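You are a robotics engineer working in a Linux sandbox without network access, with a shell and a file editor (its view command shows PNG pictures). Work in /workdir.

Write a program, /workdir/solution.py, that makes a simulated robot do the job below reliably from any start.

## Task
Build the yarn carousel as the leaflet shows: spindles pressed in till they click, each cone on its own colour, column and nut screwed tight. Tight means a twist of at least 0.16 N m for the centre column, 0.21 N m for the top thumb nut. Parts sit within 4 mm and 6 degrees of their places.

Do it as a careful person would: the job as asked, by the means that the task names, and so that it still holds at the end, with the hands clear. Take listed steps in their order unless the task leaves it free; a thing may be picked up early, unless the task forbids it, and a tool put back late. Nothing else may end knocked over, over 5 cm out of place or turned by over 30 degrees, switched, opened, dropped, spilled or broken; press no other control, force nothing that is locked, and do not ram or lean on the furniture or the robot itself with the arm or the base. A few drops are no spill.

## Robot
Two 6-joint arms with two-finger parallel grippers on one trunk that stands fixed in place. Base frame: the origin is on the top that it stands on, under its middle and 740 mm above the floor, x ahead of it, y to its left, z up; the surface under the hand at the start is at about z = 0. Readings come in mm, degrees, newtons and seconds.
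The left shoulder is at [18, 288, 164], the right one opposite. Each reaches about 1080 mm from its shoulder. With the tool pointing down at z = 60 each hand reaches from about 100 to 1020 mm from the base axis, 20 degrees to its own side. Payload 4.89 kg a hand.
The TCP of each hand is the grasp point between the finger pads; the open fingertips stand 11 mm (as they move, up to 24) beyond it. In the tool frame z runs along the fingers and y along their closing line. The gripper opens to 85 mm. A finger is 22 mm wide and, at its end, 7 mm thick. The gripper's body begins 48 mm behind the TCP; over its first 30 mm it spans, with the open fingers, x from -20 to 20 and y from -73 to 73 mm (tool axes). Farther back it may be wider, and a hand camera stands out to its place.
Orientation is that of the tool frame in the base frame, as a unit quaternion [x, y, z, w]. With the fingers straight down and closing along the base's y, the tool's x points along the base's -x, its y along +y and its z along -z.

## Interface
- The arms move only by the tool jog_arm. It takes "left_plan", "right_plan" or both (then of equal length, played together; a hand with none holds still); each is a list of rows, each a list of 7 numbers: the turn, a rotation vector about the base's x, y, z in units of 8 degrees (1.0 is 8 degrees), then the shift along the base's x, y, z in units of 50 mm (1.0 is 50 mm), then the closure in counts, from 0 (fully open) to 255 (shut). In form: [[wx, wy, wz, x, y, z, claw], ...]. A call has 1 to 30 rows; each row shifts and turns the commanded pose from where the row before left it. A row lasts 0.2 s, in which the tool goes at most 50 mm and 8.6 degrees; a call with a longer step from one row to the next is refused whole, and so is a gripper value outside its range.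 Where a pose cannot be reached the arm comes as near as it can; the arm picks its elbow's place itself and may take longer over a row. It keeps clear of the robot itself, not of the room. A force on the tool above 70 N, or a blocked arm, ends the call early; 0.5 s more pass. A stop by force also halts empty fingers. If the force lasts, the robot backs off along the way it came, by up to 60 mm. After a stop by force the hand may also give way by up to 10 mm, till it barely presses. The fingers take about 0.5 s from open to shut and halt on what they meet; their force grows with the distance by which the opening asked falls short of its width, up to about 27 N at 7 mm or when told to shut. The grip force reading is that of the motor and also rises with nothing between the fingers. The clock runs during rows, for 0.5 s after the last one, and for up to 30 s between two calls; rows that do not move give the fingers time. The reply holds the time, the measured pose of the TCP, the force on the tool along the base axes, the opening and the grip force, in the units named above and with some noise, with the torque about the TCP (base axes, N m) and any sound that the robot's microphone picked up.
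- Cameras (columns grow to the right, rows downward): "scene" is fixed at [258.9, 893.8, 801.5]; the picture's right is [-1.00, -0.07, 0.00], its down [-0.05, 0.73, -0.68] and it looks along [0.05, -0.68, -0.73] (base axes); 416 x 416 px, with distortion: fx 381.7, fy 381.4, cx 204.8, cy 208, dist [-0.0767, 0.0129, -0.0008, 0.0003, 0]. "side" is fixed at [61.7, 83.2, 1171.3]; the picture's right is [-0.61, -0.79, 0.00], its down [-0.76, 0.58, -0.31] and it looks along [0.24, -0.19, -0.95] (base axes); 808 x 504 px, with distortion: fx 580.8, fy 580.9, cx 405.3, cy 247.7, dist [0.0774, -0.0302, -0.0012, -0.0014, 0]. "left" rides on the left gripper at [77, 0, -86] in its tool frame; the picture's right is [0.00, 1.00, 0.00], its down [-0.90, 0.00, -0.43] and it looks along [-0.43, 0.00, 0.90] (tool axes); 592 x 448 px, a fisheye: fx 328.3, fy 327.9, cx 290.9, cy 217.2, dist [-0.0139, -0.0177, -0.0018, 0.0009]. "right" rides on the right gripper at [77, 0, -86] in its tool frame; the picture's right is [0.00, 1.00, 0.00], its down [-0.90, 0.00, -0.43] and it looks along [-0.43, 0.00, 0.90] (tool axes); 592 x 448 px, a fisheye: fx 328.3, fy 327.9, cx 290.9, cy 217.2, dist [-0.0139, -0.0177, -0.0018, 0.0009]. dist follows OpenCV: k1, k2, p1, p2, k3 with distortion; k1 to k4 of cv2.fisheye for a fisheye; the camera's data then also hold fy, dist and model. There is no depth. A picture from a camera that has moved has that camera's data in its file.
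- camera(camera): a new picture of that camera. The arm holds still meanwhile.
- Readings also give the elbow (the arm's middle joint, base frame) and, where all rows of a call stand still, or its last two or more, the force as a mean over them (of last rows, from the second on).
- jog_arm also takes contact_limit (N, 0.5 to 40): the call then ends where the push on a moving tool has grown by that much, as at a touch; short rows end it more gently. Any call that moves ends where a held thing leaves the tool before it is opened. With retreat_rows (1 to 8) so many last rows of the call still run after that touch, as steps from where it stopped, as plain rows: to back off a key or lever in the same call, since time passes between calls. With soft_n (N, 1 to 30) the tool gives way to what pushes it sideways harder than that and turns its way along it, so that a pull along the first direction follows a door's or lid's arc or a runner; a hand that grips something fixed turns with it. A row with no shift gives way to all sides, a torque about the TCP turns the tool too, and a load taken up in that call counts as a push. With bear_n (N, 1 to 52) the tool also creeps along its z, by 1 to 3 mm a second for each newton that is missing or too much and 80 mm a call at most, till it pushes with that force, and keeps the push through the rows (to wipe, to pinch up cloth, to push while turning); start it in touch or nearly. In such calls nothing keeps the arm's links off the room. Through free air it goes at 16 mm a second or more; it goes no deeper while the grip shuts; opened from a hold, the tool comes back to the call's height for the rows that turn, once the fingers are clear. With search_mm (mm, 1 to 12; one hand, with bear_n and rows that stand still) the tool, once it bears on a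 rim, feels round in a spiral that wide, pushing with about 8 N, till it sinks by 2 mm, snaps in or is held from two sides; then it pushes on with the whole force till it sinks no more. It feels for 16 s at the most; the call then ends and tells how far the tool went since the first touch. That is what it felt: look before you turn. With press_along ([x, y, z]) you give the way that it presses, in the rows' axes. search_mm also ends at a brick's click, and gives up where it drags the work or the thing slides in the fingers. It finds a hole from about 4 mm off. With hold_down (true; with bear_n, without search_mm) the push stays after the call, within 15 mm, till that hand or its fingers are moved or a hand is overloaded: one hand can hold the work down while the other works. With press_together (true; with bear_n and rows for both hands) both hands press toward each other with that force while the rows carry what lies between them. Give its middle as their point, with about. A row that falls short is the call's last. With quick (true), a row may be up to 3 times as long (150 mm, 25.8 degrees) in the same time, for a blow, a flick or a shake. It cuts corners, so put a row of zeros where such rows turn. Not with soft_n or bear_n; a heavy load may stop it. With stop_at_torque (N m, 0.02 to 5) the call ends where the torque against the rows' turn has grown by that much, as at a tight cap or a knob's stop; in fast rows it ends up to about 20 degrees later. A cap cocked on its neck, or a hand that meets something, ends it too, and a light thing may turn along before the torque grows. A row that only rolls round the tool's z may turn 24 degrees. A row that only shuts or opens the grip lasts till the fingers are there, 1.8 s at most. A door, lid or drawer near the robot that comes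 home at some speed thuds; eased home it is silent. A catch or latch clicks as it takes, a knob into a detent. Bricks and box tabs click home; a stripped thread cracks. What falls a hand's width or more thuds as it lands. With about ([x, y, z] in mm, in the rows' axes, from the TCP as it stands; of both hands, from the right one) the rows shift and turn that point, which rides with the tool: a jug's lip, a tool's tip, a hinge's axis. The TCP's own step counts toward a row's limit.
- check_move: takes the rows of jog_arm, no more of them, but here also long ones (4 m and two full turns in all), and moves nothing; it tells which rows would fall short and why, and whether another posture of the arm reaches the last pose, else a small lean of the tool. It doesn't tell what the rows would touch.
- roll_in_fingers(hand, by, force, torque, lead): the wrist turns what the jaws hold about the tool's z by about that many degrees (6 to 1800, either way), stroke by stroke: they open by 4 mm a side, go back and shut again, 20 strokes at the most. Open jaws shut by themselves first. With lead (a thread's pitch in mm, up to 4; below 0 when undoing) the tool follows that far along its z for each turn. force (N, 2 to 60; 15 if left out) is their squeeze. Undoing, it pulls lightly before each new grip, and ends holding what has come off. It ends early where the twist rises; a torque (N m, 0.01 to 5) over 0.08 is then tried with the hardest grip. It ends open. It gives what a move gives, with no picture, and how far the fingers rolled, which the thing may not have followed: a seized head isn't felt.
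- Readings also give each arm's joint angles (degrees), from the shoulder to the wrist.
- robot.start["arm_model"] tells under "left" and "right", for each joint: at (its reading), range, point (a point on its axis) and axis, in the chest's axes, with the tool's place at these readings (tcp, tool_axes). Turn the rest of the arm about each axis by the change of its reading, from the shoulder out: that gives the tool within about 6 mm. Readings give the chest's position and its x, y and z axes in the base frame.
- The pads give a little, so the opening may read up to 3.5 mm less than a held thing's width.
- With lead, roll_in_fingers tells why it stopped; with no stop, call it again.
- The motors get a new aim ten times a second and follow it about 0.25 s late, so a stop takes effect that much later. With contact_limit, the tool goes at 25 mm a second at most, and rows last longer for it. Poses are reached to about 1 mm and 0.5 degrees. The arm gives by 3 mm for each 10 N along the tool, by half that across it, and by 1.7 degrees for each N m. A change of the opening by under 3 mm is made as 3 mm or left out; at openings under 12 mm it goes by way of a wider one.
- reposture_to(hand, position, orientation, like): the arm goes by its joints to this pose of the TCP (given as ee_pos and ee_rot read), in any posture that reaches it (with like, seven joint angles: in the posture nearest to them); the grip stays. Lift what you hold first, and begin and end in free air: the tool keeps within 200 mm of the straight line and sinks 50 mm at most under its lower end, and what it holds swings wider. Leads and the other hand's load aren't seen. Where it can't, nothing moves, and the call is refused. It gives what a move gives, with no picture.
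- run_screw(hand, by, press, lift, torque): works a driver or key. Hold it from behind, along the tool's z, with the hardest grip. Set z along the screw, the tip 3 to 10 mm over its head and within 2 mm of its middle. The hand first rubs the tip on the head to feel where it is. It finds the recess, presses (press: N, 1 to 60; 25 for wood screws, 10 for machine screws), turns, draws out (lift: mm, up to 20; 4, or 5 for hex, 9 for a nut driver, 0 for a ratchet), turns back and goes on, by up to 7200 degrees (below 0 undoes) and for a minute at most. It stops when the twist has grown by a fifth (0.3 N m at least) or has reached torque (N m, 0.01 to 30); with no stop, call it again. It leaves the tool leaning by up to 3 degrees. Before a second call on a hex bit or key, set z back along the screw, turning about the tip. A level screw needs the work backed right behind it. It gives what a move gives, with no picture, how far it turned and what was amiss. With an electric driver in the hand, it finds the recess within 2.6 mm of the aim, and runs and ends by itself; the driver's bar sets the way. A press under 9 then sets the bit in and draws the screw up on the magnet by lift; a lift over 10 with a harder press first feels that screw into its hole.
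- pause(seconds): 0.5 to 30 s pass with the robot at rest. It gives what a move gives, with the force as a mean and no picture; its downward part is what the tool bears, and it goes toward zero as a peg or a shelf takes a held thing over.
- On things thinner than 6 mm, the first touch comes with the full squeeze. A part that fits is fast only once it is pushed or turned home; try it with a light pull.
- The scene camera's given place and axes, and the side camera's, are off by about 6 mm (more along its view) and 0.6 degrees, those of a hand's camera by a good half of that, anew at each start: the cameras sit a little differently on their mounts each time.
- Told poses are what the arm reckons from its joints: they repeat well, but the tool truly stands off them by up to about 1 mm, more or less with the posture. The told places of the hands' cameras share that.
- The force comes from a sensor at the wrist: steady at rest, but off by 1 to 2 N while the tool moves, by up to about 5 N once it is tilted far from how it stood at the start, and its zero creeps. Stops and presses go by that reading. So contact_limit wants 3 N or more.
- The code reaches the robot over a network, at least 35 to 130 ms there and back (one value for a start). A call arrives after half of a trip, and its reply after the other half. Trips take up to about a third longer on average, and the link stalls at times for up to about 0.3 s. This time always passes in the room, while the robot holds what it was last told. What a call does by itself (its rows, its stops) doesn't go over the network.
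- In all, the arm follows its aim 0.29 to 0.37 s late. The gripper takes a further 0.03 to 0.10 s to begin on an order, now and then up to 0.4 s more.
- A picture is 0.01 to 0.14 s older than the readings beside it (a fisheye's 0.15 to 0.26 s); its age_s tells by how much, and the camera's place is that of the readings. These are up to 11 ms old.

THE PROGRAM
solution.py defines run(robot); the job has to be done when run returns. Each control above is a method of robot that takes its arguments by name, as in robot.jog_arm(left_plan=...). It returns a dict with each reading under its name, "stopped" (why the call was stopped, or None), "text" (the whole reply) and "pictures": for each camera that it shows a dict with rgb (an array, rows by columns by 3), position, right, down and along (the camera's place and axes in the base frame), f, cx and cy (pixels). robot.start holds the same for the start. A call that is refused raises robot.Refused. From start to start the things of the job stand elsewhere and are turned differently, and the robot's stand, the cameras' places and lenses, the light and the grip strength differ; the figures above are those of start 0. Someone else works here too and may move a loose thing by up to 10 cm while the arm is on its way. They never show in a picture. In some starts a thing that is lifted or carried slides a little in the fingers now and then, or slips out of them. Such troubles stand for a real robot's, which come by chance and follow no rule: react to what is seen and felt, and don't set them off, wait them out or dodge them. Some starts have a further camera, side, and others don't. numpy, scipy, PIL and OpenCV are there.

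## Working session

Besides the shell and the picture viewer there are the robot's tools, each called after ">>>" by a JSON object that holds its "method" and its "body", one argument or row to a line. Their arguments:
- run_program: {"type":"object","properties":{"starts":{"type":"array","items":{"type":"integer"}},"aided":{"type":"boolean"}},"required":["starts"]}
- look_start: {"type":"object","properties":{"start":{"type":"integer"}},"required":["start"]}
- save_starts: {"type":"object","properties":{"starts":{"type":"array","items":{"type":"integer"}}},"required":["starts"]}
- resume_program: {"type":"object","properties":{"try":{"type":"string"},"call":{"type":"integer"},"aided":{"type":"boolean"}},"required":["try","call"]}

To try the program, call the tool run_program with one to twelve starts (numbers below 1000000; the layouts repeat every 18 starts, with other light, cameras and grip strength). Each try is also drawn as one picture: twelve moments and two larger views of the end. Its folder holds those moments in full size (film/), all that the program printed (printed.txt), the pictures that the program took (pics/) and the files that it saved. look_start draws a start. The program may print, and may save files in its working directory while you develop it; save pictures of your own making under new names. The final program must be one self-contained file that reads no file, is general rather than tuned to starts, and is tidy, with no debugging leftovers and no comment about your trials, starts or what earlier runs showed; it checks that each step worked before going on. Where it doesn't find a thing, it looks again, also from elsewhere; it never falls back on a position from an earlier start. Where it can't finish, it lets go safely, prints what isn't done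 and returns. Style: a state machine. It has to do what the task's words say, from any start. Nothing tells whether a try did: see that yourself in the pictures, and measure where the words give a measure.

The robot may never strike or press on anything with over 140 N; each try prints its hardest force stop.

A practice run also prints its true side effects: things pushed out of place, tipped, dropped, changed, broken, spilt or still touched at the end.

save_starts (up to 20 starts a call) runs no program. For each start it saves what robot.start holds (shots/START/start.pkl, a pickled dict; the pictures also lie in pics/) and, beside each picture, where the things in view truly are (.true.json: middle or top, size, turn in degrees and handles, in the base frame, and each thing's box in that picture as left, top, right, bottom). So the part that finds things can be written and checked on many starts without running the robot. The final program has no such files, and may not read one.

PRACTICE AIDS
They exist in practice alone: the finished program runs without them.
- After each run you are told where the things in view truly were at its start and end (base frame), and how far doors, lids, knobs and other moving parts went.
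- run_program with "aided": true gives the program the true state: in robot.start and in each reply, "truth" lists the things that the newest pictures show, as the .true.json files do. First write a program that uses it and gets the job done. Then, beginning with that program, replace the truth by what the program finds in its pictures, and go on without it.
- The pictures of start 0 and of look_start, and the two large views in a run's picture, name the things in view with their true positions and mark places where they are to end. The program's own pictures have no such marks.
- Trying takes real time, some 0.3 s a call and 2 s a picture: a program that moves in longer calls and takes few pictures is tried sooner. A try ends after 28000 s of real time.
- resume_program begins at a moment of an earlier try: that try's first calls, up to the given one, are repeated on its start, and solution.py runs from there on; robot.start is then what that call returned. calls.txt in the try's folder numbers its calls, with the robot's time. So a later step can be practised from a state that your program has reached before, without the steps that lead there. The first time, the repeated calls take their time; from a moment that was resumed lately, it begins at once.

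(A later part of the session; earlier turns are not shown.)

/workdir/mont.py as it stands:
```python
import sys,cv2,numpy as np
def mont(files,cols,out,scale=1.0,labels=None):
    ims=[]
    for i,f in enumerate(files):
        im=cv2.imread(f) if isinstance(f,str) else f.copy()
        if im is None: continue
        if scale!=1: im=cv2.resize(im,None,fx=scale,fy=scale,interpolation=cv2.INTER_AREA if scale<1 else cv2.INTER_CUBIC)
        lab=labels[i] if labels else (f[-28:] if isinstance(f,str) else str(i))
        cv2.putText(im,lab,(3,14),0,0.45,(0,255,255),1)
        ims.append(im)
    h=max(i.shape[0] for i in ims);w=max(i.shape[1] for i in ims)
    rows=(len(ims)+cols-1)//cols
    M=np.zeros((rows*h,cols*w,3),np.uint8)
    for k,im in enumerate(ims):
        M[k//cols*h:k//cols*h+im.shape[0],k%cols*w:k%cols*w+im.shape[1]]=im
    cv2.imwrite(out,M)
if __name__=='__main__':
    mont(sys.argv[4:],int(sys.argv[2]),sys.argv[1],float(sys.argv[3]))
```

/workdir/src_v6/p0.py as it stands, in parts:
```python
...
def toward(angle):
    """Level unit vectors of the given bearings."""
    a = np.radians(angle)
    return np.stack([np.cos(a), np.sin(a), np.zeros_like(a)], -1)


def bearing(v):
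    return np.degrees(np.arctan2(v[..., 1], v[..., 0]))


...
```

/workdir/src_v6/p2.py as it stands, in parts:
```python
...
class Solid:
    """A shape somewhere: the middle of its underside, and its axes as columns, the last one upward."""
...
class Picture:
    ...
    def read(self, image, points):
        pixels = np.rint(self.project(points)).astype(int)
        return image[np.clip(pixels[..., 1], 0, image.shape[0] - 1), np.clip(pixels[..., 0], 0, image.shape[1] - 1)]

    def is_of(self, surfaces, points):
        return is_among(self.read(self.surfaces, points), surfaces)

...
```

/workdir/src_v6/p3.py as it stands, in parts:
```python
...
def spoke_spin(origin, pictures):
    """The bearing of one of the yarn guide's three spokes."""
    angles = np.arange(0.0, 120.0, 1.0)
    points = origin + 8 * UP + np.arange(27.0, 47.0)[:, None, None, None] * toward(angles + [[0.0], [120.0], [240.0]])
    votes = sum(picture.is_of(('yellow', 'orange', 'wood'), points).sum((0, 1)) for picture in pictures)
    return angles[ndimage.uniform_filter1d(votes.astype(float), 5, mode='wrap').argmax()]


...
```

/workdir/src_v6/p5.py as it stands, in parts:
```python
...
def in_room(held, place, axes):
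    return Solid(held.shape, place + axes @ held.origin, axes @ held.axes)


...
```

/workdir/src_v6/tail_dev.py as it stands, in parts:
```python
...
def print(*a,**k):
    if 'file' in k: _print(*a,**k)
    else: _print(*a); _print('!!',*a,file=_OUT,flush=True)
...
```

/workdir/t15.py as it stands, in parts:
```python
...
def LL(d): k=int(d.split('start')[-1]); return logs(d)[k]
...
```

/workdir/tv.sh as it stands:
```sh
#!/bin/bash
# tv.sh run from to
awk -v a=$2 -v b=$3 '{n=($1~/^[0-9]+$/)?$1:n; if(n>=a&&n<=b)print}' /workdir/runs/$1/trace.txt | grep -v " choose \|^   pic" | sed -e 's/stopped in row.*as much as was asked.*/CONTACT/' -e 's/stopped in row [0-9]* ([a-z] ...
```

```bash
cd /workdir && cat src/p2.py | sed -n 1,140p
```

```text
# ---------------------------------------------------------------------------------------------
# The parts as solids of revolution, and their outlines
# ---------------------------------------------------------------------------------------------

COLOURS = ('red', 'orange', 'yellow', 'green', 'blue', 'purple')
SOCKET_CIRCLE = 62.0
SOCKETS = SOCKET_CIRCLE * toward(60.0 * np.arange(6))


@dataclass(frozen=True)
class Shape:
    """A part's form about its own axis.

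    drums: (z0, r0, z1, r1) that make its outline, the main one first
    marks: circles (x, y, z, r) that show from above
    extra: drums that take room but have no plain outline
    band: how far inside and outside of the outline its colour is sampled
    smooth: whether the drums merge, so that only their common outline shows
    rests: the slopes of its axis at which it can come to rest after a fall
    leans: further slopes, for when it comes to lean on something
    """
    drums: tuple
    marks: tuple = ()
    extra: tuple = ()
    band: float = 4.0
    smooth: bool = False
    rests: tuple = (90, 0)
    leans: tuple = (68,)

    @property
    def height(self):
        return max(drum[2] for drum in self.drums + self.extra)

    @property
    def waist(self):
        """The height of the main drum's middle."""
        return (self.drums[0][0] + self.drums[0][2]) / 2

    @property
    def radius(self):
        return max(drum[1] for drum in self.drums + self.extra)


FOOT = Shape(((0, 79.9, 9, 79.9),), extra=((9, 78, 12, 78), (12, 10, 54, 10), (54, 4, 68, 4)), band=8.0)
RACK = Shape(((0, 20, 260, 20),), band=7.0)
RING = Shape(((1, 27, 7, 27),), ((0, 0, 7.5, 10.3),))
TURNTABLE = Shape(((0, 87.7, 15.5, 87.7), (16, 20.7, 33, 20.7)),
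                  ((0, 0, 33.5, 10.3),) + tuple((x, y, 16.3, 24.0) for x, y, _ in SOCKETS), band=8.0,
                  rests=(90,), leans=(78,))
SPINDLE = Shape(((12.5, 6, 82.7, 6), (82.7, 6, 87, 3.8), (1, 4, 12.5, 4)), extra=((0, 3, 1, 4),),
                band=2.5, smooth=True, leans=(20, 42, 66))
CONE = Shape(((5.5, 19.5, 57.5, 14.5), (58.5, 9.25, 64, 9.25)), ((0, 0, 64, 6.5),), ((0, 12, 5.5, 12),),
             rests=(90, -5.5), leans=(-30, 25, 65))
COLUMN = Shape(((0.7, 13.6, 84.4, 13.6), (85, 4, 127, 4)), leans=(-20, 20, 45))
GUIDE = Shape(((1, 20, 15, 20),), ((0, 0, 15.5, 4.7),), ((5, 55, 11, 55),), rests=(90, 81))
PAD = Shape(((1, 24, 15, 24),), ((0, 0, 15.5, 4.5),))
NUT = Shape(((0, 15.9, 18.2, 15.9), (18.2, 15.9, 25, 9.3)), smooth=True, rests=(90, 0, -41, -90))


@dataclass
class Solid:
    """A shape somewhere: the middle of its underside, and its axes as columns, the last one upward."""
    shape: Shape
    origin: np.ndarray
    axes: np.ndarray = field(default_factory=lambda: np.eye(3))

    @property
    def axis(self):
        return self.axes[:, 2]

    def point(self, local):
        return self.origin + np.asarray(local, float) @ self.axes.T

    @property
    def middle(self):
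        return self.origin + self.shape.waist * self.axis

    @property
    def upright(self):
        return self.axis[2] > 0.87

    @property
    def plumb(self):
        return self.axis[2] > 0.993

    @property
    def lowest(self):
        sine = np.hypot(*self.axis[:2])
        return min(self.origin[2] + z * self.axis[2] - radius * sine
                   for z0, r0, z1, r1 in self.shape.drums + self.shape.extra for z, radius in ((z0, r0), (z1, r1)))

    @property
    def top(self):
        return max(post[3] for post in self.posts())

    def copy(self):
        return Solid(self.shape, self.origin, self.axes)

    def flipped(self):
        """The same solid, end for end about the middle of its main drum."""
        return Solid(self.shape, 2 * self.middle - self.origin, self.axes * [1, -1, -1])

    def posts(self):
        """Upright posts (x, y, radius, top) that enclose it."""
        posts, sine = [], np.hypot(*self.axis[:2])
        for z0, r0, z1, r1 in self.shape.drums + self.shape.extra:
            cuts = np.linspace(z0, z1, int((z1 - z0) * sine / 12) + 2)
            for a, b in zip(cuts, cuts[1:]):
                ends, radius = self.point([[0, 0, a], [0, 0, b]]), np.interp(a, [z0, z1], [r0, r1])
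                top = ends[:, 2].max() + radius * sine
                posts.append((*ends.mean(0)[:2], np.hypot(radius, (b - a) * sine / 2), top))
        return posts

    def balls(self):
        """Small balls (x, y, z, radius) just under its skin."""
        points = []
        for z0, r0, z1, r1 in self.shape.drums + self.shape.extra:
            for z in np.linspace(z0 + 3, z1 - 3, int((z1 - z0) / 22) + 2):
                radius = np.interp(z, [z0, z1], [r0, r1]) - 3
                points += list(z * UP + radius * toward(np.linspace(0, 360, int(radius / 3) + 2, endpoint=False)))
        return np.c_[self.point(points), np.full(len(points), 4.0)]

    def hides(self, points, eye, skip=None, margin=-0.4):
        """Which of the points lie behind this solid, seen from the eye."""
        start, sight = (points - self.origin) @ self.axes, (eye - points) @ self.axes
        hidden = np.zeros(points.shape[:-1], bool)
        climb = np.where(np.abs(sight[..., 2]) < 1e-6, 1e-6, sight[..., 2])
        nearest = -(start[..., :2] * sight[..., :2]).sum(-1) / ((sight[..., :2] ** 2).sum(-1) + 1e-9)
        for index, (z0, r0, z1, r1) in enumerate(self.shape.drums):
            if index != skip:
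                a, b = (z0 + 0.2 - start[..., 2]) / climb, (z1 - 0.2 - start[..., 2]) / climb
                enter, leave = np.maximum(np.minimum(a, b), 0.0), np.minimum(np.maximum(a, b), 1.0)
                at = start + np.clip(nearest, enter, np.maximum(enter, leave))[..., None] * sight
                radius = r0 + (r1 - r0) * (at[..., 2] - z0) / (z1 - z0)
                hidden |= (leave > enter) & (np.hypot(at[..., 0], at[..., 1]) < radius + margin)
        return hidden

    def edges(self, eye):
        """Points on the outline and on the marks that the eye sees, with the directions across them."""
```

```bash
cd /workdir && cat src/p2.py | sed -n 140,363p; cat src/p3.py
```

```text
        """Points on the outline and on the marks that the eye sees, with the directions across them."""
        found = []
        for index, drum in enumerate(self.shape.drums):
            points, across, seen = (v[0] for v in drum_outline(drum, self.origin[None], self.axis[None], eye, 2.5))
            probes = points + 0.6 * across + 20.0 * unit(points - eye) if self.shape.smooth else points
            seen = seen & ~self.hides(probes, eye, index)
            found.append((points[seen], across[seen]))
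        if (eye - self.origin) @ self.axis > self.shape.height:
            for x, y, z, radius in self.shape.marks:
                angles = np.linspace(0, 360, int(14 + radius), endpoint=False)
                points = self.point([x, y, z] + radius * toward(angles))
                across = unit(np.cross(toward(angles + 90.0) @ self.axes.T, eye - points))
                seen = ~self.hides(points, eye)
                found.append((points[seen], across[seen]))
        return [np.vstack(column) for column in zip(*found)]


def drum_outline(drum, origins, axes, eye, spacing):
    """For many poses of one drum: points that may be on its outline, the way outward, and which are on it."""
    z0, r0, z1, r1 = drum
    origins, axes = origins[:, None], axes[:, None]
    height = ((eye - origins) * axes).sum(-1, keepdims=True)
    beside = eye - origins - height * axes + 1e-6
    e1 = unit(beside)
    e2 = np.cross(axes, e1)
    grazing = (r0 + (r1 - r0) * (height - z0) / (z1 - z0)) / np.linalg.norm(beside, axis=-1, keepdims=True)
    count = int(np.clip(2 * np.pi * max(r0, r1) / spacing, 12, 90))
    angles = (np.arange(count)[:, None] + 0.5) * 2 * np.pi / count
    radial, tangent = np.cos(angles) * e1 + np.sin(angles) * e2, np.cos(angles) * e2 - np.sin(angles) * e1
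    facing = np.cos(angles) > grazing
    points = [origins + z0 * axes + r0 * radial, origins + z1 * axes + r1 * radial]
    tangents = [tangent, tangent]
    on = [facing == (height > z0), facing != (height > z1)]
    steps = int(np.clip((z1 - z0) / (1.6 * spacing), 1, 20))
    along = (np.arange(steps)[:, None] + 0.5) / steps
    cosine = np.clip(grazing, -1, 1)
    for side in (-1, 1):
        outward = cosine * e1 + side * np.sqrt(1 - cosine ** 2) * e2
        low, high = origins + z0 * axes + r0 * outward, origins + z1 * axes + r1 * outward
        points.append(low + along * (high - low))
        tangents.append(np.repeat(high - low, steps, 1))
        on.append(np.repeat(np.abs(grazing) < 1, steps, 1))
    points = np.concatenate(points, 1)
    across = unit(np.cross(np.concatenate(tangents, 1), eye - points))
    across *= np.sign((across * (points - origins - (z0 + z1) / 2 * axes)).sum(-1, keepdims=True))
    return points, across, np.concatenate(on, 1)[..., 0]


# ---------------------------------------------------------------------------------------------
# Pictures
# ---------------------------------------------------------------------------------------------

# Looks of surfaces against the mat: log(red / green), log(blue / green) and log(brightness).
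SURFACES = {
    'mat': [(0, 0, 0.1), (0, 0.01, -0.25), (-0.01, 0.03, -0.6)],
    'white': [(0.07, 0.1, 0.45), (0.07, 0.11, 0.05)],
    'dark': [(0.05, 0.17, -0.6), (0.05, 0.15, -1.2)],
    'wood': [(0.27, -0.22, 0.0), (0.3, -0.2, -0.5), (0.3, -0.1, -1.0), (0.2, -0.12, -0.5), (0.42, -0.22, -0.9)],
    'pink': [(0.47, 0.23, -0.15), (0.33, 0.2, -0.55)],
    'red': [(1.5, -0.1, -1.1), (1.0, 0.05, -0.5), (0.75, 0.05, -0.2), (0.85, -0.1, -1.3)],
    'orange': [(0.66, -1.1, -0.7), (0.56, -0.55, -0.15), (0.58, -0.65, -0.9)],
    'yellow': [(0.24, -1.3, -0.6), (0.2, -0.75, 0.0), (0.2, -0.7, -0.7)],
    'green': [(-0.7, -0.65, -1.1), (-0.42, -0.37, -0.4), (-0.4, -0.35, -1.2)],
    'blue': [(-0.7, 0.7, -0.9), (-0.35, 0.6, -0.3), (-0.35, 0.45, -1.2)],
    'purple': [(0.55, 0.92, -0.85), (0.4, 0.7, -0.25), (0.33, 0.6, -1.2)],
}
SURFACE_NAMES = list(SURFACES)
UNSEEN = len(SURFACES)
LOOK_WEIGHTS = np.float32([1.0, 0.7, 0.3])


def is_among(labels, surfaces):
    return np.array([name in surfaces for name in SURFACE_NAMES] + [False])[labels]


class Picture:
    """A picture of a hand's fisheye camera, placed with the correction known for its mount."""

    def __init__(self, data, mount, tcp, tool_axes, opening, tint=None):
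        self.rgb = np.asarray(data['rgb'], np.float32)
        self.focus, self.centre = np.array([data['f'], data['fy']]), np.array([data['cx'], data['cy']])
        self.distortion = np.asarray(data['dist'], float)
        self.told_eye = np.asarray(data['position'], float)
        self.told_axes = Rotation.from_matrix(np.array([data['right'], data['down'], data['along']]).T).as_matrix()
        self.remount(mount)
        self.tcp, self.tool_axes = tcp, tool_axes
        self.clear = self.clear_of_hand(opening)
        luma = self.rgb @ np.float32([0.3, 0.55, 0.15])
        planes = np.dstack([luma, 1.3 * (self.rgb[..., 0] - luma), 1.1 * (self.rgb[..., 2] - luma)])
        self.smooth = cv2.GaussianBlur(planes, (0, 0), 0.7) * np.float32(120.0 / np.percentile(luma, 70))
        self.sort_surfaces(tint)

    def clear_of_hand(self, opening):
        """The pixels that show the room, and neither the hand nor the frame's rim."""
        clear = np.zeros(self.rgb.shape[:2], np.uint8)
        cv2.circle(clear, tuple(int(c) for c in self.centre), 315, 1, -1)
        clear[:5] = clear[-6:] = clear[:, :5] = clear[:, -6:] = 0
        balls = hand_balls(opening)
        balls = balls[(np.abs(balls[:, 0]) < 30) & (balls[:, 2] > -100)]
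        centres = self.tcp + balls[:, :3] @ self.tool_axes.T
        radii = self.focus[0] * (balls[:, 3] + 1.0) / np.linalg.norm(centres - self.eye, axis=1)
        for (u, v), radius in zip(self.project(centres), radii):
            cv2.circle(clear, (int(u), int(v)), int(radius + 1), 0, -1)
        return clear.astype(bool)

    def sort_surfaces(self, tint):
        """Measures each pixel's look against the mat's, and names the surface that it is most like."""
        soft = cv2.GaussianBlur(self.rgb, (0, 0), 0.9) + 4.0
        looks = np.log(np.dstack([soft[..., 0] / soft[..., 1], soft[..., 2] / soft[..., 1], soft.mean(-1)]))
        if tint is None:
            ground = grid_points((100, 500), (-400, 550), 12.0)
            tint = np.median(self.read(looks, ground[self.shows(ground)]), 0)[:2]
        sample = looks[::4, ::4][self.clear[::4, ::4]]
        mat = np.r_[tint, np.percentile(sample[:, 2], 65)]
        for _ in range(2):
            alike = np.linalg.norm(sample[:, :2] - mat[:2], axis=1) < 0.05
            if alike.mean() > 0.03:
                mat = np.median(sample[alike], 0)
        self.tint, self.looks = mat[:2], (looks - mat).astype(np.float32)
        known = np.float32([look for name in SURFACE_NAMES for look in SURFACES[name]]) * LOOK_WEIGHTS
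        names = np.uint8([i for i, name in enumerate(SURFACE_NAMES) for _ in SURFACES[name]])
        self.surfaces = names[((self.looks * LOOK_WEIGHTS) @ known.T - (known ** 2).sum(1) / 2).argmax(-1)]
        self.surfaces[~self.clear] = UNSEEN

    def read(self, image, points):
        pixels = np.rint(self.project(points)).astype(int)
        return image[np.clip(pixels[..., 1], 0, image.shape[0] - 1), np.clip(pixels[..., 0], 0, image.shape[1] - 1)]

    def is_of(self, surfaces, points):
        return is_among(self.read(self.surfaces, points), surfaces)

    def remount(self, mount):
        self.eye = self.told_eye + self.told_axes @ mount[:3]
        self.axes = self.told_axes @ Rotation.from_rotvec(mount[3:]).as_matrix()

    def project(self, points):
        local = (points - self.eye) @ self.axes
        off = np.hypot(local[..., 0], local[..., 1]) + 1e-9
        angle = np.arctan2(off, local[..., 2])
        square, k = np.minimum(angle, 1.3) ** 2, self.distortion
        bent = angle * (1 + square * (k[0] + square * (k[1] + square * (k[2] + square * k[3]))))
        return local[..., :2] * (bent / off)[..., None] * self.focus + self.centre

    def shows(self, points, blockers=()):
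        """Which of the points are in the frame, and hidden neither by the fingers nor by the blockers."""
        seen = self.read(self.clear, points)
        for solid in blockers:
            seen &= ~solid.hides(points, self.eye, margin=1.5)
        return seen

    def edge_offsets(self, pixels, normals, reach):
        """From each pixel along its normal: the way to the most likely edge, and that edge's strength."""
        offsets = np.arange(-reach - 1.0, reach + 1.01, 0.5)
        sideways = normals[:, ::-1] * [1, -1]
        profile = 0.0
        for side in (-1.0, 0.0, 1.0):
            at = ((pixels + side * sideways)[:, None] + offsets[:, None] * normals[:, None]).astype(np.float32)
            profile = profile + cv2.remap(self.smooth, at[..., 0], at[..., 1], cv2.INTER_CUBIC) / 3
        slope, offsets = np.linalg.norm(profile[:, 2:] - profile[:, :-2], axis=-1), offsets[1:-1]
        before, here, after = slope[:, :-2], slope[:, 1:-1], slope[:, 2:]
        merit = np.sqrt(here) * ((here >= before) & (here > after)) * np.exp(-0.5 * (offsets[1:-1] / reach) ** 2)
        best = (np.arange(len(pixels)), merit.argmax(1))
        bend = np.minimum(before[best] - 2 * here[best] + after[best], -1e-6)
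        return (offsets[1:-1][best[1]] + 0.25 * np.clip((before[best] - after[best]) / bend, -1, 1),
                here[best] * (merit[best] > 0))


SLIDING = np.diag([30.0, 30.0, 0.0, 0.0, 0.0, 0.5])
TUMBLING = np.diag([30.0, 30.0, 3.0, 0.2, 0.2, 0.5])
MOUNT_SPREAD = np.array([3.0, 3.0, 3.0, 0.007, 0.007, 0.007])


def fit_edges(solid, pictures, freedom=SLIDING, reach=4.0, blockers=(), mount=None):
    """Moves the solid till its edges lie on those in the pictures; gives the share of them that match.

    The columns of freedom are the shifts and turns it may make, each as long as is likely;
    it keeps its spin, unless that shows in its marks.
    Misses count in pixels, or from close by in steps of half a millimetre.
    A mount that is given is corrected in place, along with the solid.
    """
    basis = np.zeros((12, freedom.shape[1] + 6))
    basis[:6, :-6] = freedom
    if not any(x or y for x, y, _, _ in solid.shape.marks):
        basis[3:6] -= np.outer(solid.axis, solid.axis @ basis[3:6])
    moved = np.zeros(basis.shape[1])
    if mount is not None:
        basis[6:, -6:] = np.diag(MOUNT_SPREAD)
        moved[-6:] = mount / MOUNT_SPREAD
    for reach in np.maximum(reach * 0.72 ** np.arange(8), 1.5):
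        slopes, misses, strengths = [], [], []
        for picture in pictures:
            points, across = solid.edges(picture.eye)
            seen = picture.shows(points, blockers)
            if not seen.any():
                continue
            points, across = points[seen], across[seen]
            pixels = picture.project(points)
            normals = unit(picture.project(points + 0.1 * across) - pixels)
            grain = max(1.0, 0.55 * picture.focus[0] / np.linalg.norm(solid.middle - picture.eye))
            gain = np.stack([((picture.project(points + 0.1 * e) - pixels) * normals).sum(1) / (0.1 * grain)
                             for e in np.eye(3)], 1)
            slopes.append(np.c_[gain, np.cross(points - solid.origin, gain), -gain @ picture.axes,
                                -np.cross(points - picture.eye, gain) @ picture.axes] @ basis)
            miss, strength = picture.edge_offsets(pixels, normals, reach * grain)
            misses.append(miss / grain)
            strengths.append(strength)
        if sum(map(len, misses)) < 12:
            return 0.0
        slopes, misses, strengths = np.vstack(slopes), np.concatenate(misses), np.concatenate(strengths)
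        trust, step = np.clip((strengths - 2.0) / 8.0, 0.0, 1.0), np.zeros(len(moved))
        for scale in (1.0, 0.5, 0.3):
            weights = trust / (1 + ((misses - slopes @ step) / (scale * reach)) ** 2) ** 2
            step = np.linalg.solve(slopes.T @ (weights[:, None] * slopes) + np.eye(len(moved)),
                                   slopes.T @ (weights * misses) - moved)
        moved += step
        change = basis @ step
        solid.origin = solid.origin + change[:3]
        solid.axes = Rotation.from_rotvec(change[3:6]).as_matrix() @ solid.axes
        if mount is not None:
            mount += change[6:]
            for picture in pictures:
                picture.remount(mount)
    return float(((np.abs(misses) < 1.0) & (strengths > 4.0)).mean())


# ---------------------------------------------------------------------------------------------
# Finding things in pictures
# ---------------------------------------------------------------------------------------------

def spun(angle):
    return Rotation.from_euler('z', angle, degrees=True).as_matrix()


def axes_along(axis):
    """Axes of a solid whose own axis is the given one."""
    hinge = unit(np.cross(UP, axis) + [1e-7, 0.0, 0.0])
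    return Rotation.from_rotvec(np.arccos(np.clip(axis[2], -1, 1)) * hinge).as_matrix()


def outline_scores(shape, surfaces, middles, axes, pictures, ground=('mat',), blockers=()):
    """For each pose, from 0 to 1: how well a thing of these surfaces fills the shape's outline and ends there."""
    drum = shape.drums[0]
    origins = middles - shape.waist * axes
    scores, refuted = np.zeros((2, len(pictures) + 1, len(origins)))
    views = np.zeros(len(origins))
    for row, picture in enumerate(pictures):
        labels = picture.read(picture.surfaces, middles[:, None] + 0.7 * drum[1] * toward(np.arange(4) * 90.0))
        views += (labels != UNSEEN).sum(1) >= 2
        refuted[row] = is_among(labels, ('mat',)).sum(1) >= 3
        likely = np.flatnonzero(is_among(labels, surfaces).sum(1) >= 2)
        for chunk in np.array_split(likely, len(likely) // 2000 + 1) if len(likely) else ():
            points, across, on = drum_outline(drum, origins[chunk], axes[chunk], picture.eye, 2 * shape.band)
            inner, outer = points - shape.band * across, points + shape.band * across
            seen = on & picture.shows(inner, blockers) & picture.shows(outer)
            count = np.maximum(seen.sum(1), 0.6 * on.sum(1))
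            step = np.linalg.norm((picture.read(picture.looks, inner) - picture.read(picture.looks, outer))
                                  * [1.0, 0.7, 0.5], axis=-1)
            filled = (seen * picture.is_of(surfaces, inner) * np.clip(step / 0.1 - 0.7, 0, 1)).sum(1) / count
            grounded = (seen * picture.is_of(ground, outer)).sum(1) / count if ground else 1.0
            scores[row, chunk] = filled * np.minimum(grounded / 0.5, 1.0)
    best = np.sort(scores, 0)[::-1]
    merit = best[0] if len(pictures) == 1 else 0.6 * best[0] + 0.4 * np.where(views > 1, best[1], 0.6 * best[0])
    return merit * (1 - refuted.sum(0) / np.maximum(views, 1))


def filling(solid, surfaces, pictures, ground, blockers):
    return outline_scores(solid.shape, surfaces, solid.middle[None], solid.axis[None], pictures, ground, blockers)[0]


def likely_places(surfaces, pictures, places, radius):
    """Those of the places about which the pictures show these surfaces."""
    views, hits = np.zeros((2, len(places)))
    for picture in pictures:
        labels = picture.read(picture.surfaces, places + [0.65 * radius, 0.0, 0.0])
        views += labels != UNSEEN
        hits += is_among(labels, surfaces)
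    return places[(hits > 0) & (hits >= 0.4 * views)]


def seek(shape, surfaces, pictures, places, axes=UP[None], least=0.45, **options):
    """The best poses, as (score, solid), for a shape whose main drum has its middle at one of the places."""
    if len(places) * len(axes) > 3000:
        places = likely_places(surfaces, pictures, places, shape.drums[0][1])
    middles, axes = np.repeat(places, len(axes), 0), np.tile(axes, (len(places), 1))
    scores = outline_scores(shape, surfaces, middles, axes, pictures, **options)
    return [(scores[i], Solid(shape, middles[i] - shape.waist * axes[i], axes_along(axes[i])))
            for i in peaks(scores, middles, least, max(shape.drums[0][1], 15.0))]


def waist_grid(shape, centre, span):
    """Places for the middle of the main drum, about a given one and level with it."""
    return grid_points((centre[0] - span, centre[0] + span), (centre[1] - span, centre[1] + span),
                       0.8 * shape.band, centre[2])


def peaks(scores, places, least, spacing):
    """Indices of the best scores that lie apart from each other, the best first."""
    scores, found = scores.copy(), []
    while len(scores) and scores.max() >= least and len(found) < 12:
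        found.append(int(scores.argmax()))
        scores[np.linalg.norm(places - places[found[-1]], axis=1) < spacing] = 0.0
    return found


def turntable_spin(origin, pictures, last=None):
    """The bearing of the red disc; where the pictures leave a choice, the one nearest to the last."""
    angles = np.arange(0.0, 360.0, 1.5)
    votes = np.zeros(len(angles)) if last is None else -np.abs(wrap(angles - last)) / 20.0
    for picture in pictures:
        for index, colour in enumerate(COLOURS):
            points = (origin + 16 * UP + SOCKET_CIRCLE * toward(angles + 60.0 * index)[:, None]
                      + 22.0 * toward(np.arange(0.0, 360.0, 15.0)))
            votes += picture.is_of((colour,), points).sum(1)
    return angles[ndimage.uniform_filter1d(votes, 5, mode='wrap').argmax()]


def spoke_spin(origin, pictures):
    """The bearing of one of the yarn guide's three spokes."""
    angles = np.arange(0.0, 120.0, 1.0)
    points = origin + 8 * UP + np.arange(27.0, 47.0)[:, None, None, None] * toward(angles + [[0.0], [120.0], [240.0]])
    votes = sum(picture.is_of(('yellow', 'orange', 'wood'), points).sum((0, 1)) for picture in pictures)
    return angles[ndimage.uniform_filter1d(votes.astype(float), 5, mode='wrap').argmax()]


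def find_spin(solid, pictures, last=None):
    """Turns a solid that is not the same all round to where the pictures show its marks."""
    if solid.shape is TURNTABLE:
        solid.axes = spun(turntable_spin(solid.origin, pictures, last))
    elif solid.shape is GUIDE and solid.axis[2] > 0.998:
        solid.axes = spun(spoke_spin(solid.origin, pictures))


def seek_fallen(shape, surfaces, pictures, grounds, slopes, **options):
    """The best poses, as (score, solid), for a shape that rests with its middle over one of the ground points."""
    z0, r0, z1, _ = shape.drums[0]
    step = np.degrees(1.6 * shape.band / max((z1 - z0) / 2, r0))
    found = []
    for slope in np.radians(slopes):
        count = int(360 * np.cos(slope) / step) + 1
        axes = np.cos(slope) * toward(np.arange(count) * 360.0 / count) + np.sin(slope) * UP
        resting = Solid(shape, np.zeros(3), axes_along(axes[0]))
        places = likely_places(surfaces, pictures, grounds + (resting.middle[2] - resting.lowest) * UP, r0)
        found += seek(shape, surfaces, pictures, places, axes, 0.3, **options)[:3]
    return found


def find_easel(pictures):
    """The leaflet, by its lower edge and its sides against the mat; None where it is not seen."""
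    def score(candidates, band):
        slope = np.radians(LEAFLET_SLOPE)
        rise = (np.cos(slope) * toward(candidates[:, 2]) + np.sin(slope) * UP)[:, None]
        across, front = toward(candidates[:, 2] + 90.0)[:, None], (candidates * [1, 1, 0])[:, None]
        along, up = np.linspace(-0.92, 0.92, 14)[:, None], np.linspace(0.06, 0.6, 7)[:, None] * LEAFLET_LENGTH
        edges = [(front + along * LEAFLET_HALF_WIDTH * across, rise)]
        edges += [(front + side * LEAFLET_HALF_WIDTH * across + up * rise, -side * across) for side in (-1, 1)]
        total = 0.0
        for picture, (edge, inward) in itertools.product(pictures, edges):
            against_mat = inward is rise or ((picture.eye - edge) * inward).sum(-1) > 0
            total += (picture.is_of(('white',), edge + band * inward) & against_mat
                      & picture.is_of(('mat',), edge - band * inward)).sum(1) / 28
        return total

    def around(centre, spans, steps):
        return centre + np.array(list(itertools.product(*[np.arange(-a, a + 0.1, b) for a, b in zip(spans, steps)])))

    best = np.array([520.0, 0.0, 0.0])
    for spans, steps, band in (((140, 330, 30), (20, 30, 6), 20.0), ((24, 32, 6), (6, 8, 2), 8.0),
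                               ((6, 8, 2), (2, 2, 0.5), 3.0)):
        candidates = around(best, spans, steps)
        scores = score(candidates, band)
        best = candidates[scores >= 0.97 * scores.max()].mean(0)
    return Easel(best * [1, 1, 0], best[2]) if scores.max() > 0.6 else None
```

```bash
cd /workdir && ./tv.sh 034_start85 455 530 170 | head -70; ls runs/034_start85; ls v | tail -20
```

```text
 455 left 913.0 [361.3, -52.9, 143.1] F [-0.4, 0.0, -0.4] op 41.7 [1440, 20, 0.3, 1.25] fingers rolled: 383.0 / strokes: 5 / stopped: the twist at the wrist rose to the t
 456 left 924.5 [361.5, -53.0, 143.3] F [-0.2, 0.2, -0.8] op 41.7 [1440, 20, 0.3, 1.25] fingers rolled: 0.0 / strokes: 2 / stopped: the twist at the wrist rose to the tor
456 release centre column left [361.5 -53. 143.3 -54.3 0.7]
458 verify centre column left [361.5 -53. 227. -54.3 0.7]
459 approach yarn guide left [361.5 -53. 227. -54.3 0.7]
461 aim yarn guide left [297.3 442.5 61.9 45. -15. ]
462 take yarn guide left [297.3 442.5 61.9 45. -15. ]
 464 left 938.5 [292.8, 436.7, 35.3] F [-0.4, 0.0, -0.9] op 60.9 [8.0] 
 468 left 942.6 [293.3, 436.2, 50.0] F [-0.7, 0.0, -1.4] op 0.0 [12.0] : the held thing left the tool; the commanded pose is now the measured one
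!! yarn guide: the hand was stopped
 held [-7.9 -0. 37.3] -15.0 under 11.9 op 0.0
468 recover yarn guide left [293.3 436.2 50. 45.3 -14.9]
470 search yarn guide left [302.3 445.3 98.3 45.3 -14.9]
 found (array([295.4, 431.4, 0. ]), array([ 0., 0., 100.]))
482 approach yarn guide left [ 331.7 452.4 172.3 -165.8 10. ]
484 aim yarn guide left [303.5 433.6 61.9 15. -15. ]
485 take yarn guide left [303.5 433.6 61.9 15. -15. ]
 487 left 976.0 [297.1, 431.2, 35.7] F [-0.3, -0.3, -0.9] op 60.4 [8.0] 
 491 left 981.0 [297.1, 430.9, 65.6] F [-0.5, -0.1, -2.3] op 38.4 [12.0] 
 held [-7.9 0. 34.9] -14.8 under 29.8 op 38.4
491 carry yarn guide left [297. 431.5 65.2 15. -15. ]
491 set_down yarn guide left [297. 431.5 65.2 15. -15. ]
 495 left 985.5 [361.1, 460.2, 44.5] F [-0.6, -0.2, -1.3] op 38.4 [6.0] 
 496 left 988.1 [361.4, 460.4, 36.0] F [-0.1, 0.0, -0.3] op 38.4 [4.0] CONTACT
498 approach yarn guide left [361.4 460.4 60. 20.9 -14.9]
500 aim yarn guide left [360. 460. 62.6 30. 0. ]
501 take yarn guide left [360. 460. 62.6 30. 0. ]
 503 left 998.6 [359.9, 459.6, 34.0] F [-0.3, 0.0, 0.3] op 60.4 [8.0] 
 507 left 1003.4 [359.9, 459.2, 63.1] F [-0.4, 0.3, -1.3] op 39.3 [12.0] 
 held [-0.5 -0. 34.1] 0.3 under 29.0 op 39.3
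507 carry yarn guide left [360.2 459.7 63.1 30. 0. ]
509 align yarn guide left [360.9 -52.1 242.1 -90.3 0.3]
 held [-0.9 -0.3 33.9] 0.3 under 208.7 op 39.3
510 insert yarn guide left [360.9 -52.1 242.1 -90.3 0.3]
 514 left 1016.5 [362.1, -52.4, 215.2] F [-0.5, 0.1, -1.0] op 39.3 [5.0] CONTACT
 515 left 1026.7 [360.5, -51.4, 173.7] F [0.6, -0.2, 0.2] op 38.1 [6.0, 5.0, [0, 0, -1]] went: [-1.4, 0.9, -0.4] / : it sank and bears again, or is held from two sides; t
 held [-0.9 -0.3 33.9] 0.3 under 139.8 op 38.1
515 slide_home yarn guide left [360.5 -51.4 173.7 -90.4 0.5]
 held [-0.9 -0.3 33.9] 0.3 under 139.8 op 38.1
515 release yarn guide left [360.5 -51.4 173.7 -90.4 0.5]
517 verify yarn guide left [360.4 -51.4 200. -90.5 0.6]
518 approach felt pad left [360.4 -51.4 200. -90.5 0.6]
522 aim felt pad right [ 306.6 -427.2 61.5 -30. -15. ]
523 take felt pad right [ 306.6 -427.2 61.5 -30. -15. ]
 525 right 1043.7 [300.0, -422.1, 26.8] F [-0.2, -0.8, 0.7] op 62.7 [8.0] 
 528 right 1048.4 [299.4, -421.9, 57.2] F [-0.3, -0.4, -0.1] op 42.3 [12.0] 
 held [-2. 0. 27.3] -15.4 under 30.4 op 42.3
528 carry felt pad right [ 299.2 -421.9 56.8 -30. -15. ]
528 set_down felt pad right [ 299.2 -421.9 56.8 -30. -15. ]
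calls.txt
film
film.png
log.pkl
pics
printed.txt
solution.py
trace.txt
a.png
a44.png
a46.png
b.png
```

```bash
cd /workdir && cat dev.py t15.py t20.py; ls pics start0/pics; cat start0/pics/000_side.json | head -c 600; ls shots | head -30; ls shots/* | head
```

```text
import os,glob,pickle,cv2,numpy as np,types
def build(parts=None):
    parts=parts or sorted(glob.glob('/workdir/src/p[0-9].py'))
    return ''.join(open(p).read() for p in parts)
import sys
S=types.ModuleType('S'); sys.modules['S']=S; exec(compile(build(),'S','exec'),S.__dict__)
from data import logs
from mont import mont
def P(e,mount=None): return S.Picture(e['pic'],np.zeros(6) if mount is None else mount,e['place'],e['axes'],e['opening'])
def tr(e,name): return [t for t in e['truth'] if name in t['name']]
def draw(pic,solids,half=None,scale=3,blockers=()):
    im=cv2.resize(np.clip(pic.rgb[:,:,::-1]*130/np.percentile(pic.rgb,70),0,255).astype(np.uint8),None,fx=scale,fy=scale,interpolation=cv2.INTER_CUBIC)
    for s in solids:
        p,_=s.edges(pic.eye); ok=pic.shows(p,blockers)
        for (u,v),o in zip((pic.project(p)+.5)*scale-.5,ok):
            if abs(u)<1e4 and abs(v)<1e4: cv2.circle(im,(int(round(u*16)),int(round(v*16))),16,(0,0,255) if o else (255,128,0),-1,cv2.LINE_AA,4)
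    if half:
        c=((pic.project(solids[0].point([0,0,solids[0].shape.height/2]))+.5)*scale).astype(int); h=half*scale
        im=cv2.copyMakeBorder(im,h,h,h,h,0)[max(c[1],0):c[1]+2*h,max(c[0],0):c[0]+2*h]
    return im
from t12 import *
from t9 import NAME,kind
import functools,sys,time
from multiprocessing import Pool
@functools.lru_cache(4)
def LL(d): k=int(d.split('start')[-1]); return logs(d)[k]
def episodes(d):
    L=LL(d); out=[];cur=[]
    for i,e in enumerate(L):
        if e['tag']=='search':
            if cur and (len(cur)>=5 or L[cur[-1]]['part']!=e['part']): out.append(cur);cur=[]
            cur.append(i)
        elif cur: out.append(cur);cur=[]
    return out+([cur] if cur else [])
@functools.lru_cache(4)
def stock(d):
    L=LL(d); pics=[PP(e) for e in L if e['tag']=='first_survey']; T=S.Table([]); T.easel=S.find_easel(pics)
    r=S.seek(S.RACK,('wood',),pics,S.grid_points(*S.TABLE,8.,13.),S.toward(np.arange(0,180,3.)))
    return T.easel,S.Solid(S.RACK,r[0][1].origin-8*S.UP,r[0][1].axes)
def job_at(d,i):
    L=LL(d); J=job_of(L[i],L); J.table.easel,J.table.rack=stock(d); J.part=[p for p in J.table.parts if p.name==L[i]['part']][0]
    tk=[e for e in L[:i] if e['tag'] in('aim','take') and e['part']==J.part.name and e['parts'][J.part.name][1]]
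    if tk: J.part.taken_from=S.Solid(J.part.shape,*tk[-1]['parts'][J.part.name][1])
    return J
def centre(es): return np.median([e['place']+e['axes'][:,2]*e['place'][2]/-e['axes'][2,2] for e in es],0)
def one(a):
    d,ep=a; L=LL(d); J=job_at(d,ep[0]); p=J.part; es=[L[i] for i in ep]; c=centre(es); t0=time.process_time()
    f=J.table.study(p,[PP(e) for e in es],c)
    ts=[t for e in es for t in tr(e,NAME[kind(p.name)]) if S.apart(t['centre'],c)<190 and all(S.apart(t['centre'],q.solid.origin)>6 for q in J.table.parts if q.solid is not None and q.shape is p.shape and q is not p)]
    t=min(ts,key=lambda t:S.apart(t['centre'],c)) if ts else None
    s='None' if f is None else f"{f.point([0,0,p.shape.height/2])} tilt {np.degrees(np.arccos(np.clip(f.axis[2],-1,1))):.0f} b {S.bearing(f.axis):.0f}"
    return f"{d[-11:]} {ep[0]} {p.name[:14]:14} {s} | {None if t is None else (t['centre'],t['tilt'])} {getattr(J.table,'dbg','')} {time.process_time()-t0:.0f}s"
if __name__=='__main__':
    jobs=[]
    for d in sorted(sum([glob.glob('runs/'+a+'*') for a in sys.argv[1:]],[])):
        last=None
        for ep in episodes(d):
            e=LL(d)[ep[0]]; key=(e['part'],*np.round(centre([LL(d)[i] for i in ep])[:2]/25))
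            if key!=last and len(ep)>=3 and os.environ.get('F','') in e['part']: jobs.append((d,ep))
            last=key
    with Pool(os.cpu_count()) as P:
        for r in P.imap(one,jobs): print(r,flush=True)
from t15 import *
ims=[]
for d in sorted(glob.glob('runs/032*')+glob.glob('runs/031*')+glob.glob('runs/023*')):
    L=LL(d); out=[]
    for i,e in enumerate(L):
        if e['part']=='yarn guide' and e['tag'] in('take','align','set_down') and e['truth'] and tr(e,'guide'):
            g=tr(e,'guide')[0]; pic=PP(e); hy=S.bearing(e['axes'][:,1])-90
            w=lambda a:(a+60)%120-60
            if e['tag']=='take':
                o=e['parts']['yarn guide'][1]; est=S.spoke_spin(o[0],[pic]); out.append(f"take est{w(est-g['yaw']):.0f} rel{w(g['yaw']-hy):.0f}")
                if len(ims)<4 and d[-2:] in('56','67','60','63'): ims.append(draw(pic,[S.Solid(S.GUIDE,*o)],150,1.5 if 0 else 1))
            else:
                s=S.in_room(S.Solid(S.GUIDE,*e['held']),e['place'],e['axes']); out.append(f"{e['tag']} held{w(S.bearing(s.axes[:,0])-g['yaw']):.0f} rel{w(g['yaw']-hy):.0f}")
                if e['tag']=='align' and d[-2:] in('56','67'): ims.append(draw(pic,[s],150,1))
    print(d[-11:],' | '.join(out))
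cv2.imwrite('v/a.png',cv2.resize(np.vstack([np.hstack(ims[:3]),np.hstack((ims+ims)[3:6])]),None,fx=1.5,fy=1.5))
pics:

start0/pics:
000_left.json
000_left.png
000_right.json
000_right.png
000_scene.json
000_scene.png
000_side.json
000_side.png
{"position": [61.7, 83.2, 1171.3], "right": [-0.6082, -0.7938, 0.0], "down": [-0.7553, 0.5786, -0.3078], "along": [0.2443, -0.1872, -0.9515], "f": 580.8, "cx": 405.3, "cy": 247.7, "fy": 580.9, "dist": [0.0774, -0.0302, -0.0012, -0.0014, 0], "model": "radial", "age_s": 0.094}0
1
10
11
12
13
14
15
16
17
2
3
4
5
6
7
8
9
shots/0:
pics
start.pkl

shots/1:
pics
start.pkl

shots/10:
pics
```

```bash
cd /workdir && cat > t21.py <<'E'
from t15 import *
d='runs/034_start85'; L=LL(d)
ims=[]
for i,e in enumerate(L):
    if e['part'] in('yarn guide','felt pad','thumb nut') and e['tag'] in('take','align','verify'):
        print(i,e['tag'],e['part'],e['side'],e['place'].round(), round(S.bearing(e['axes'][:,1])-90,1))
        if e['tag']!='take' : ims.append(cv2.cvtColor(np.asarray(e['pic']['rgb']).astype(np.uint8),cv2.COLOR_RGB2BGR))
cv2.imwrite('v/a.png',np.vstack([np.hstack(ims[:2]),np.hstack(ims[2:4])]))
# leaflet
best=None
for i,e in enumerate(L):
    p=PP(e); 
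E
python3 t21.py; ls runs/034_start85/film | head -20
```

```text
76 take yarn guide left [293. 437.  35.] 45.2
77 take yarn guide left [294. 437.  38.] 45.1
83 take yarn guide left [297. 431.  36.] 15.0
84 take yarn guide left [297. 431.  36.] 15.1
87 take yarn guide left [360. 460.  34.] 29.9
88 take yarn guide left [360. 460.  34.] 29.8
89 align yarn guide left [360. -52. 243.] -90.5
90 verify yarn guide left [361. -52. 200.] -90.5
92 take felt pad right [ 300. -422.   27.] -30.0
95 take felt pad right [ 340. -499.   24.] -45.2
96 align felt pad right [361. -53. 232.] 34.7
97 verify felt pad right [362. -53. 216.] 34.7
99 take thumb nut right [ 355. -322.   27.] 0.5
100 align thumb nut right [362. -54. 235.] 30.3
101 verify thumb nut right [361. -54. 242.] -66.7
00_0s.png
01_41s.png
02_90s.png
03_155s.png
04_221s.png
05_302s.png
06_419s.png
07_578s.png
08_754s.png
09_976s.png
10_1186s.png
11_1332s.png
```

View /workdir/v/a.png

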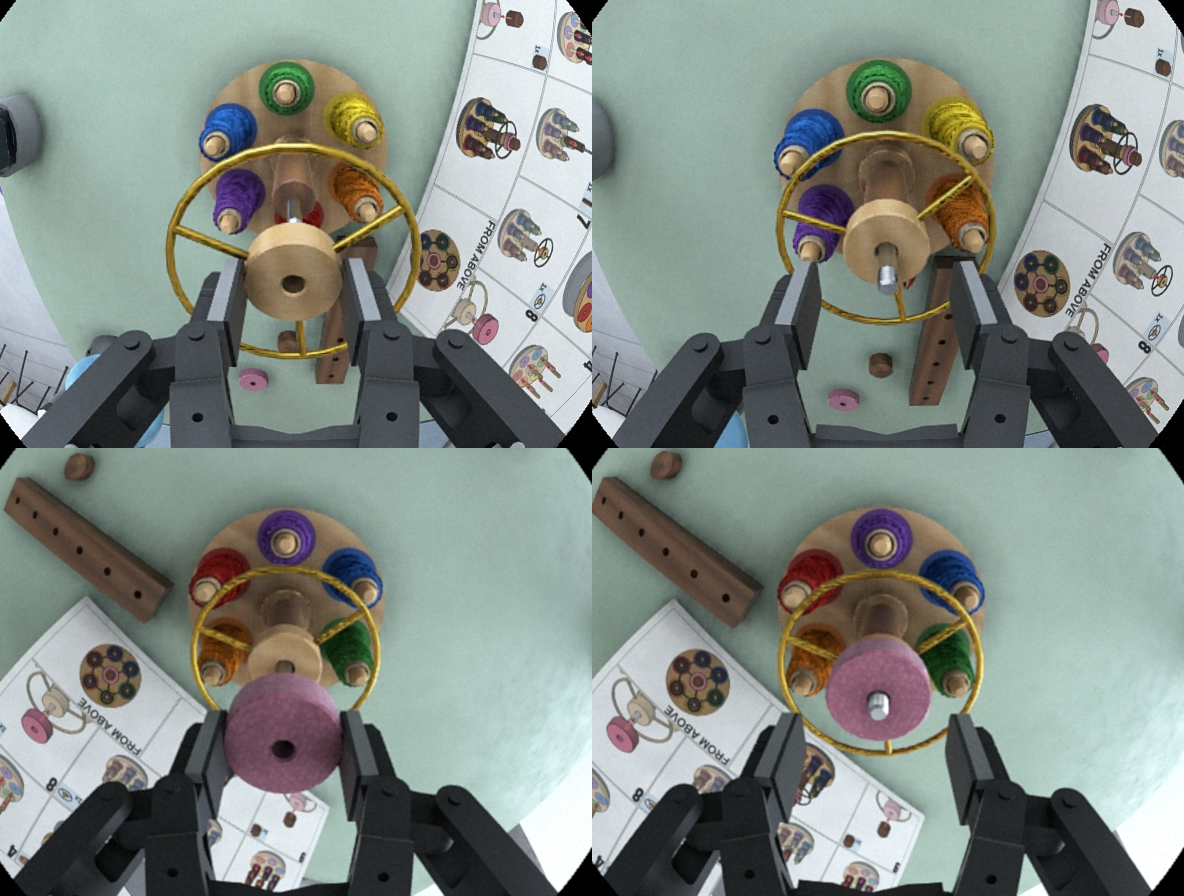

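```bash
cd /workdir && cat > t22.py <<'E'
from t15 import *
from scipy import ndimage
def ridge(origin,pictures):
    angles=np.arange(0.,120.,1.)
    ways=S.toward(angles+[[0.],[120.],[240.]]); beside=3.5*np.cross(S.UP,ways)
    points=origin+8*S.UP+np.arange(25.,49.)[:,None,None,None]*ways
    votes=0.
    for p in pictures:
        on,l,r=(p.read(p.smooth,points+s*beside) for s in(0,-1,1))
        c=np.minimum(np.linalg.norm(on-l,axis=-1),np.linalg.norm(on-r,axis=-1))
        votes=votes+(np.minimum(c,25.)*p.is_of(('yellow','orange','wood'),points)).sum((0,1))
    v=ndimage.uniform_filter1d(votes,5,mode='wrap')
    return angles[v.argmax()], v.max()/np.median(v+1)
w=lambda a:(a+60)%120-60
for d in sorted(glob.glob('runs/032*')+glob.glob('runs/031*')+glob.glob('runs/023*')):
    L=LL(d); out=[]
    for i,e in enumerate(L):
        if e['part']=='yarn guide' and e['tag'] in('take','align','verify','aim') and e['truth'] and tr(e,'guide'):
            g=tr(e,'guide')[0]; pic=PP(e)
            if g['tilt']>3: continue
            if e['tag']=='align': o=S.in_room(S.Solid(S.GUIDE,*e['held']),e['place'],e['axes']).origin
            else: o=e['parts']['yarn guide'][1][0]
            a,q=ridge(o,[pic]); out.append(f"{e['tag'][:2]} {w(S.spoke_spin(o,[pic])-g['yaw']):.0f}/{w(a-g['yaw']):.0f}({q:.0f})")
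            if e['tag']=='verify' and tr(e,'turntable'):
                out.append(f"T {w(S.bearing(e['parts']['turntable'][1][1][:,0])-tr(e,'turntable')[0]['yaw']):.1f}")
    print(d[-11:],' | '.join(out))
E
python3 t22.py
```

```text
023_start47 ai 0/0(56) | ta 0/0(108) | al -49/0(3) | ve -1/0(6) | T -0.0
023_start48 ai 0/0(344) | ta 1/0(188) | al 0/1(15) | ve 0/0(9) | T -0.0
023_start49 ai -2/-2(63) | ta 1/0(170) | ai -1/2(44) | ta 0/0(139) | ai -1/-1(282) | ta -1/0(131) | al -1/-1(5) | ve -1/0(5) | T 0.1
023_start50 ai -1/-1(220) | ta -1/0(99) | al -1/0(7) | ve 0/0(6) | T -0.3
023_start51 ai 0/0(243) | ta 0/0(127) | al 43/0(3) | ve 0/0(4) | T -0.0
023_start52 ai 0/0(310) | ta 1/0(117) | al -46/-2(3) | ve 0/-1(5) | T 0.4
023_start53 ai 0/0(83) | ta 1/0(97) | al -36/3(3) | ve 1/1(4) | T 0.2
023_start54 ai 0/0(78) | ta 0/0(116) | al 0/0(6) | ve -1/-1(4) | T -0.4
023_start55 ai -1/-1(626) | ta 1/0(123) | al -27/0(3) | ve -1/0(5) | T 0.3
023_start56 ai 0/0(162) | ta 0/0(113) | al 0/1(5) | ve 0/0(6) | T 0.1
023_start57 ai -1/0(212) | ta 0/0(135) | al -1/0(4) | ve -1/-1(6) | T -0.4
023_start58 
031_start48 ai 0/0(256) | ta 1/1(171) | al 0/0(15) | ve 0/0(9) | T -0.2
031_start58 ai 0/0(564) | ta 0/0(222) | al 0/1(11) | ve 0/0(8) | T -0.5
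031_start59 ai -1/-1(184) | ta -1/0(99) | al -9/-1(3) | ve -33/0(4) | T -0.4
031_start60 ai -1/0(1572) | ta -1/0(1428) | ai 0/0(359) | ta 0/0(158) | al 0/0(5) | ve -1/0(7) | T -0.4
031_start61 ai 0/0(462) | ta 1/0(136) | al 0/0(7) | ve 0/0(5) | T -0.0
031_start62 ai -1/0(1646) | ta 0/0(224) | al 40/0(2) | ve 0/0(4) | T -0.4
032_start63 ai 0/0(282) | ta 1/1(139) | al -23/-24(3) | ve -1/0(6) | T -0.1
032_start64 ai -1/0(232) | ta 0/-1(108) | al 45/0(3) | ve -1/0(6) | T -0.2
032_start65 ai 1/0(313) | ta 1/0(147)
032_start66 ai 0/0(262) | ta 1/1(174) | al 0/0(12) | ve 0/-1(9) | T 0.3
032_start67 ai 0/0(193) | ta -1/0(139) | ai 1/0(305) | ta 0/0(130) | al -1/-1(6) | ve -1/-1(6) | T -0.1
032_start68 ai 0/0(156) | ta -1/0(108) | al 0/0(5) | ve 0/0(6) | T -0.3
032_start69 ai 6/8(10) | ta 0/0(130) | ai 0/0(311) | ta 0/0(143) | al 39/1(2) | ve 0/0(5) | T -0.4
032_start70 ai -1/-1(280) | ta 0/0(94) | al -13/-2(4) | ve 0/-1(4) | T -0.1
```

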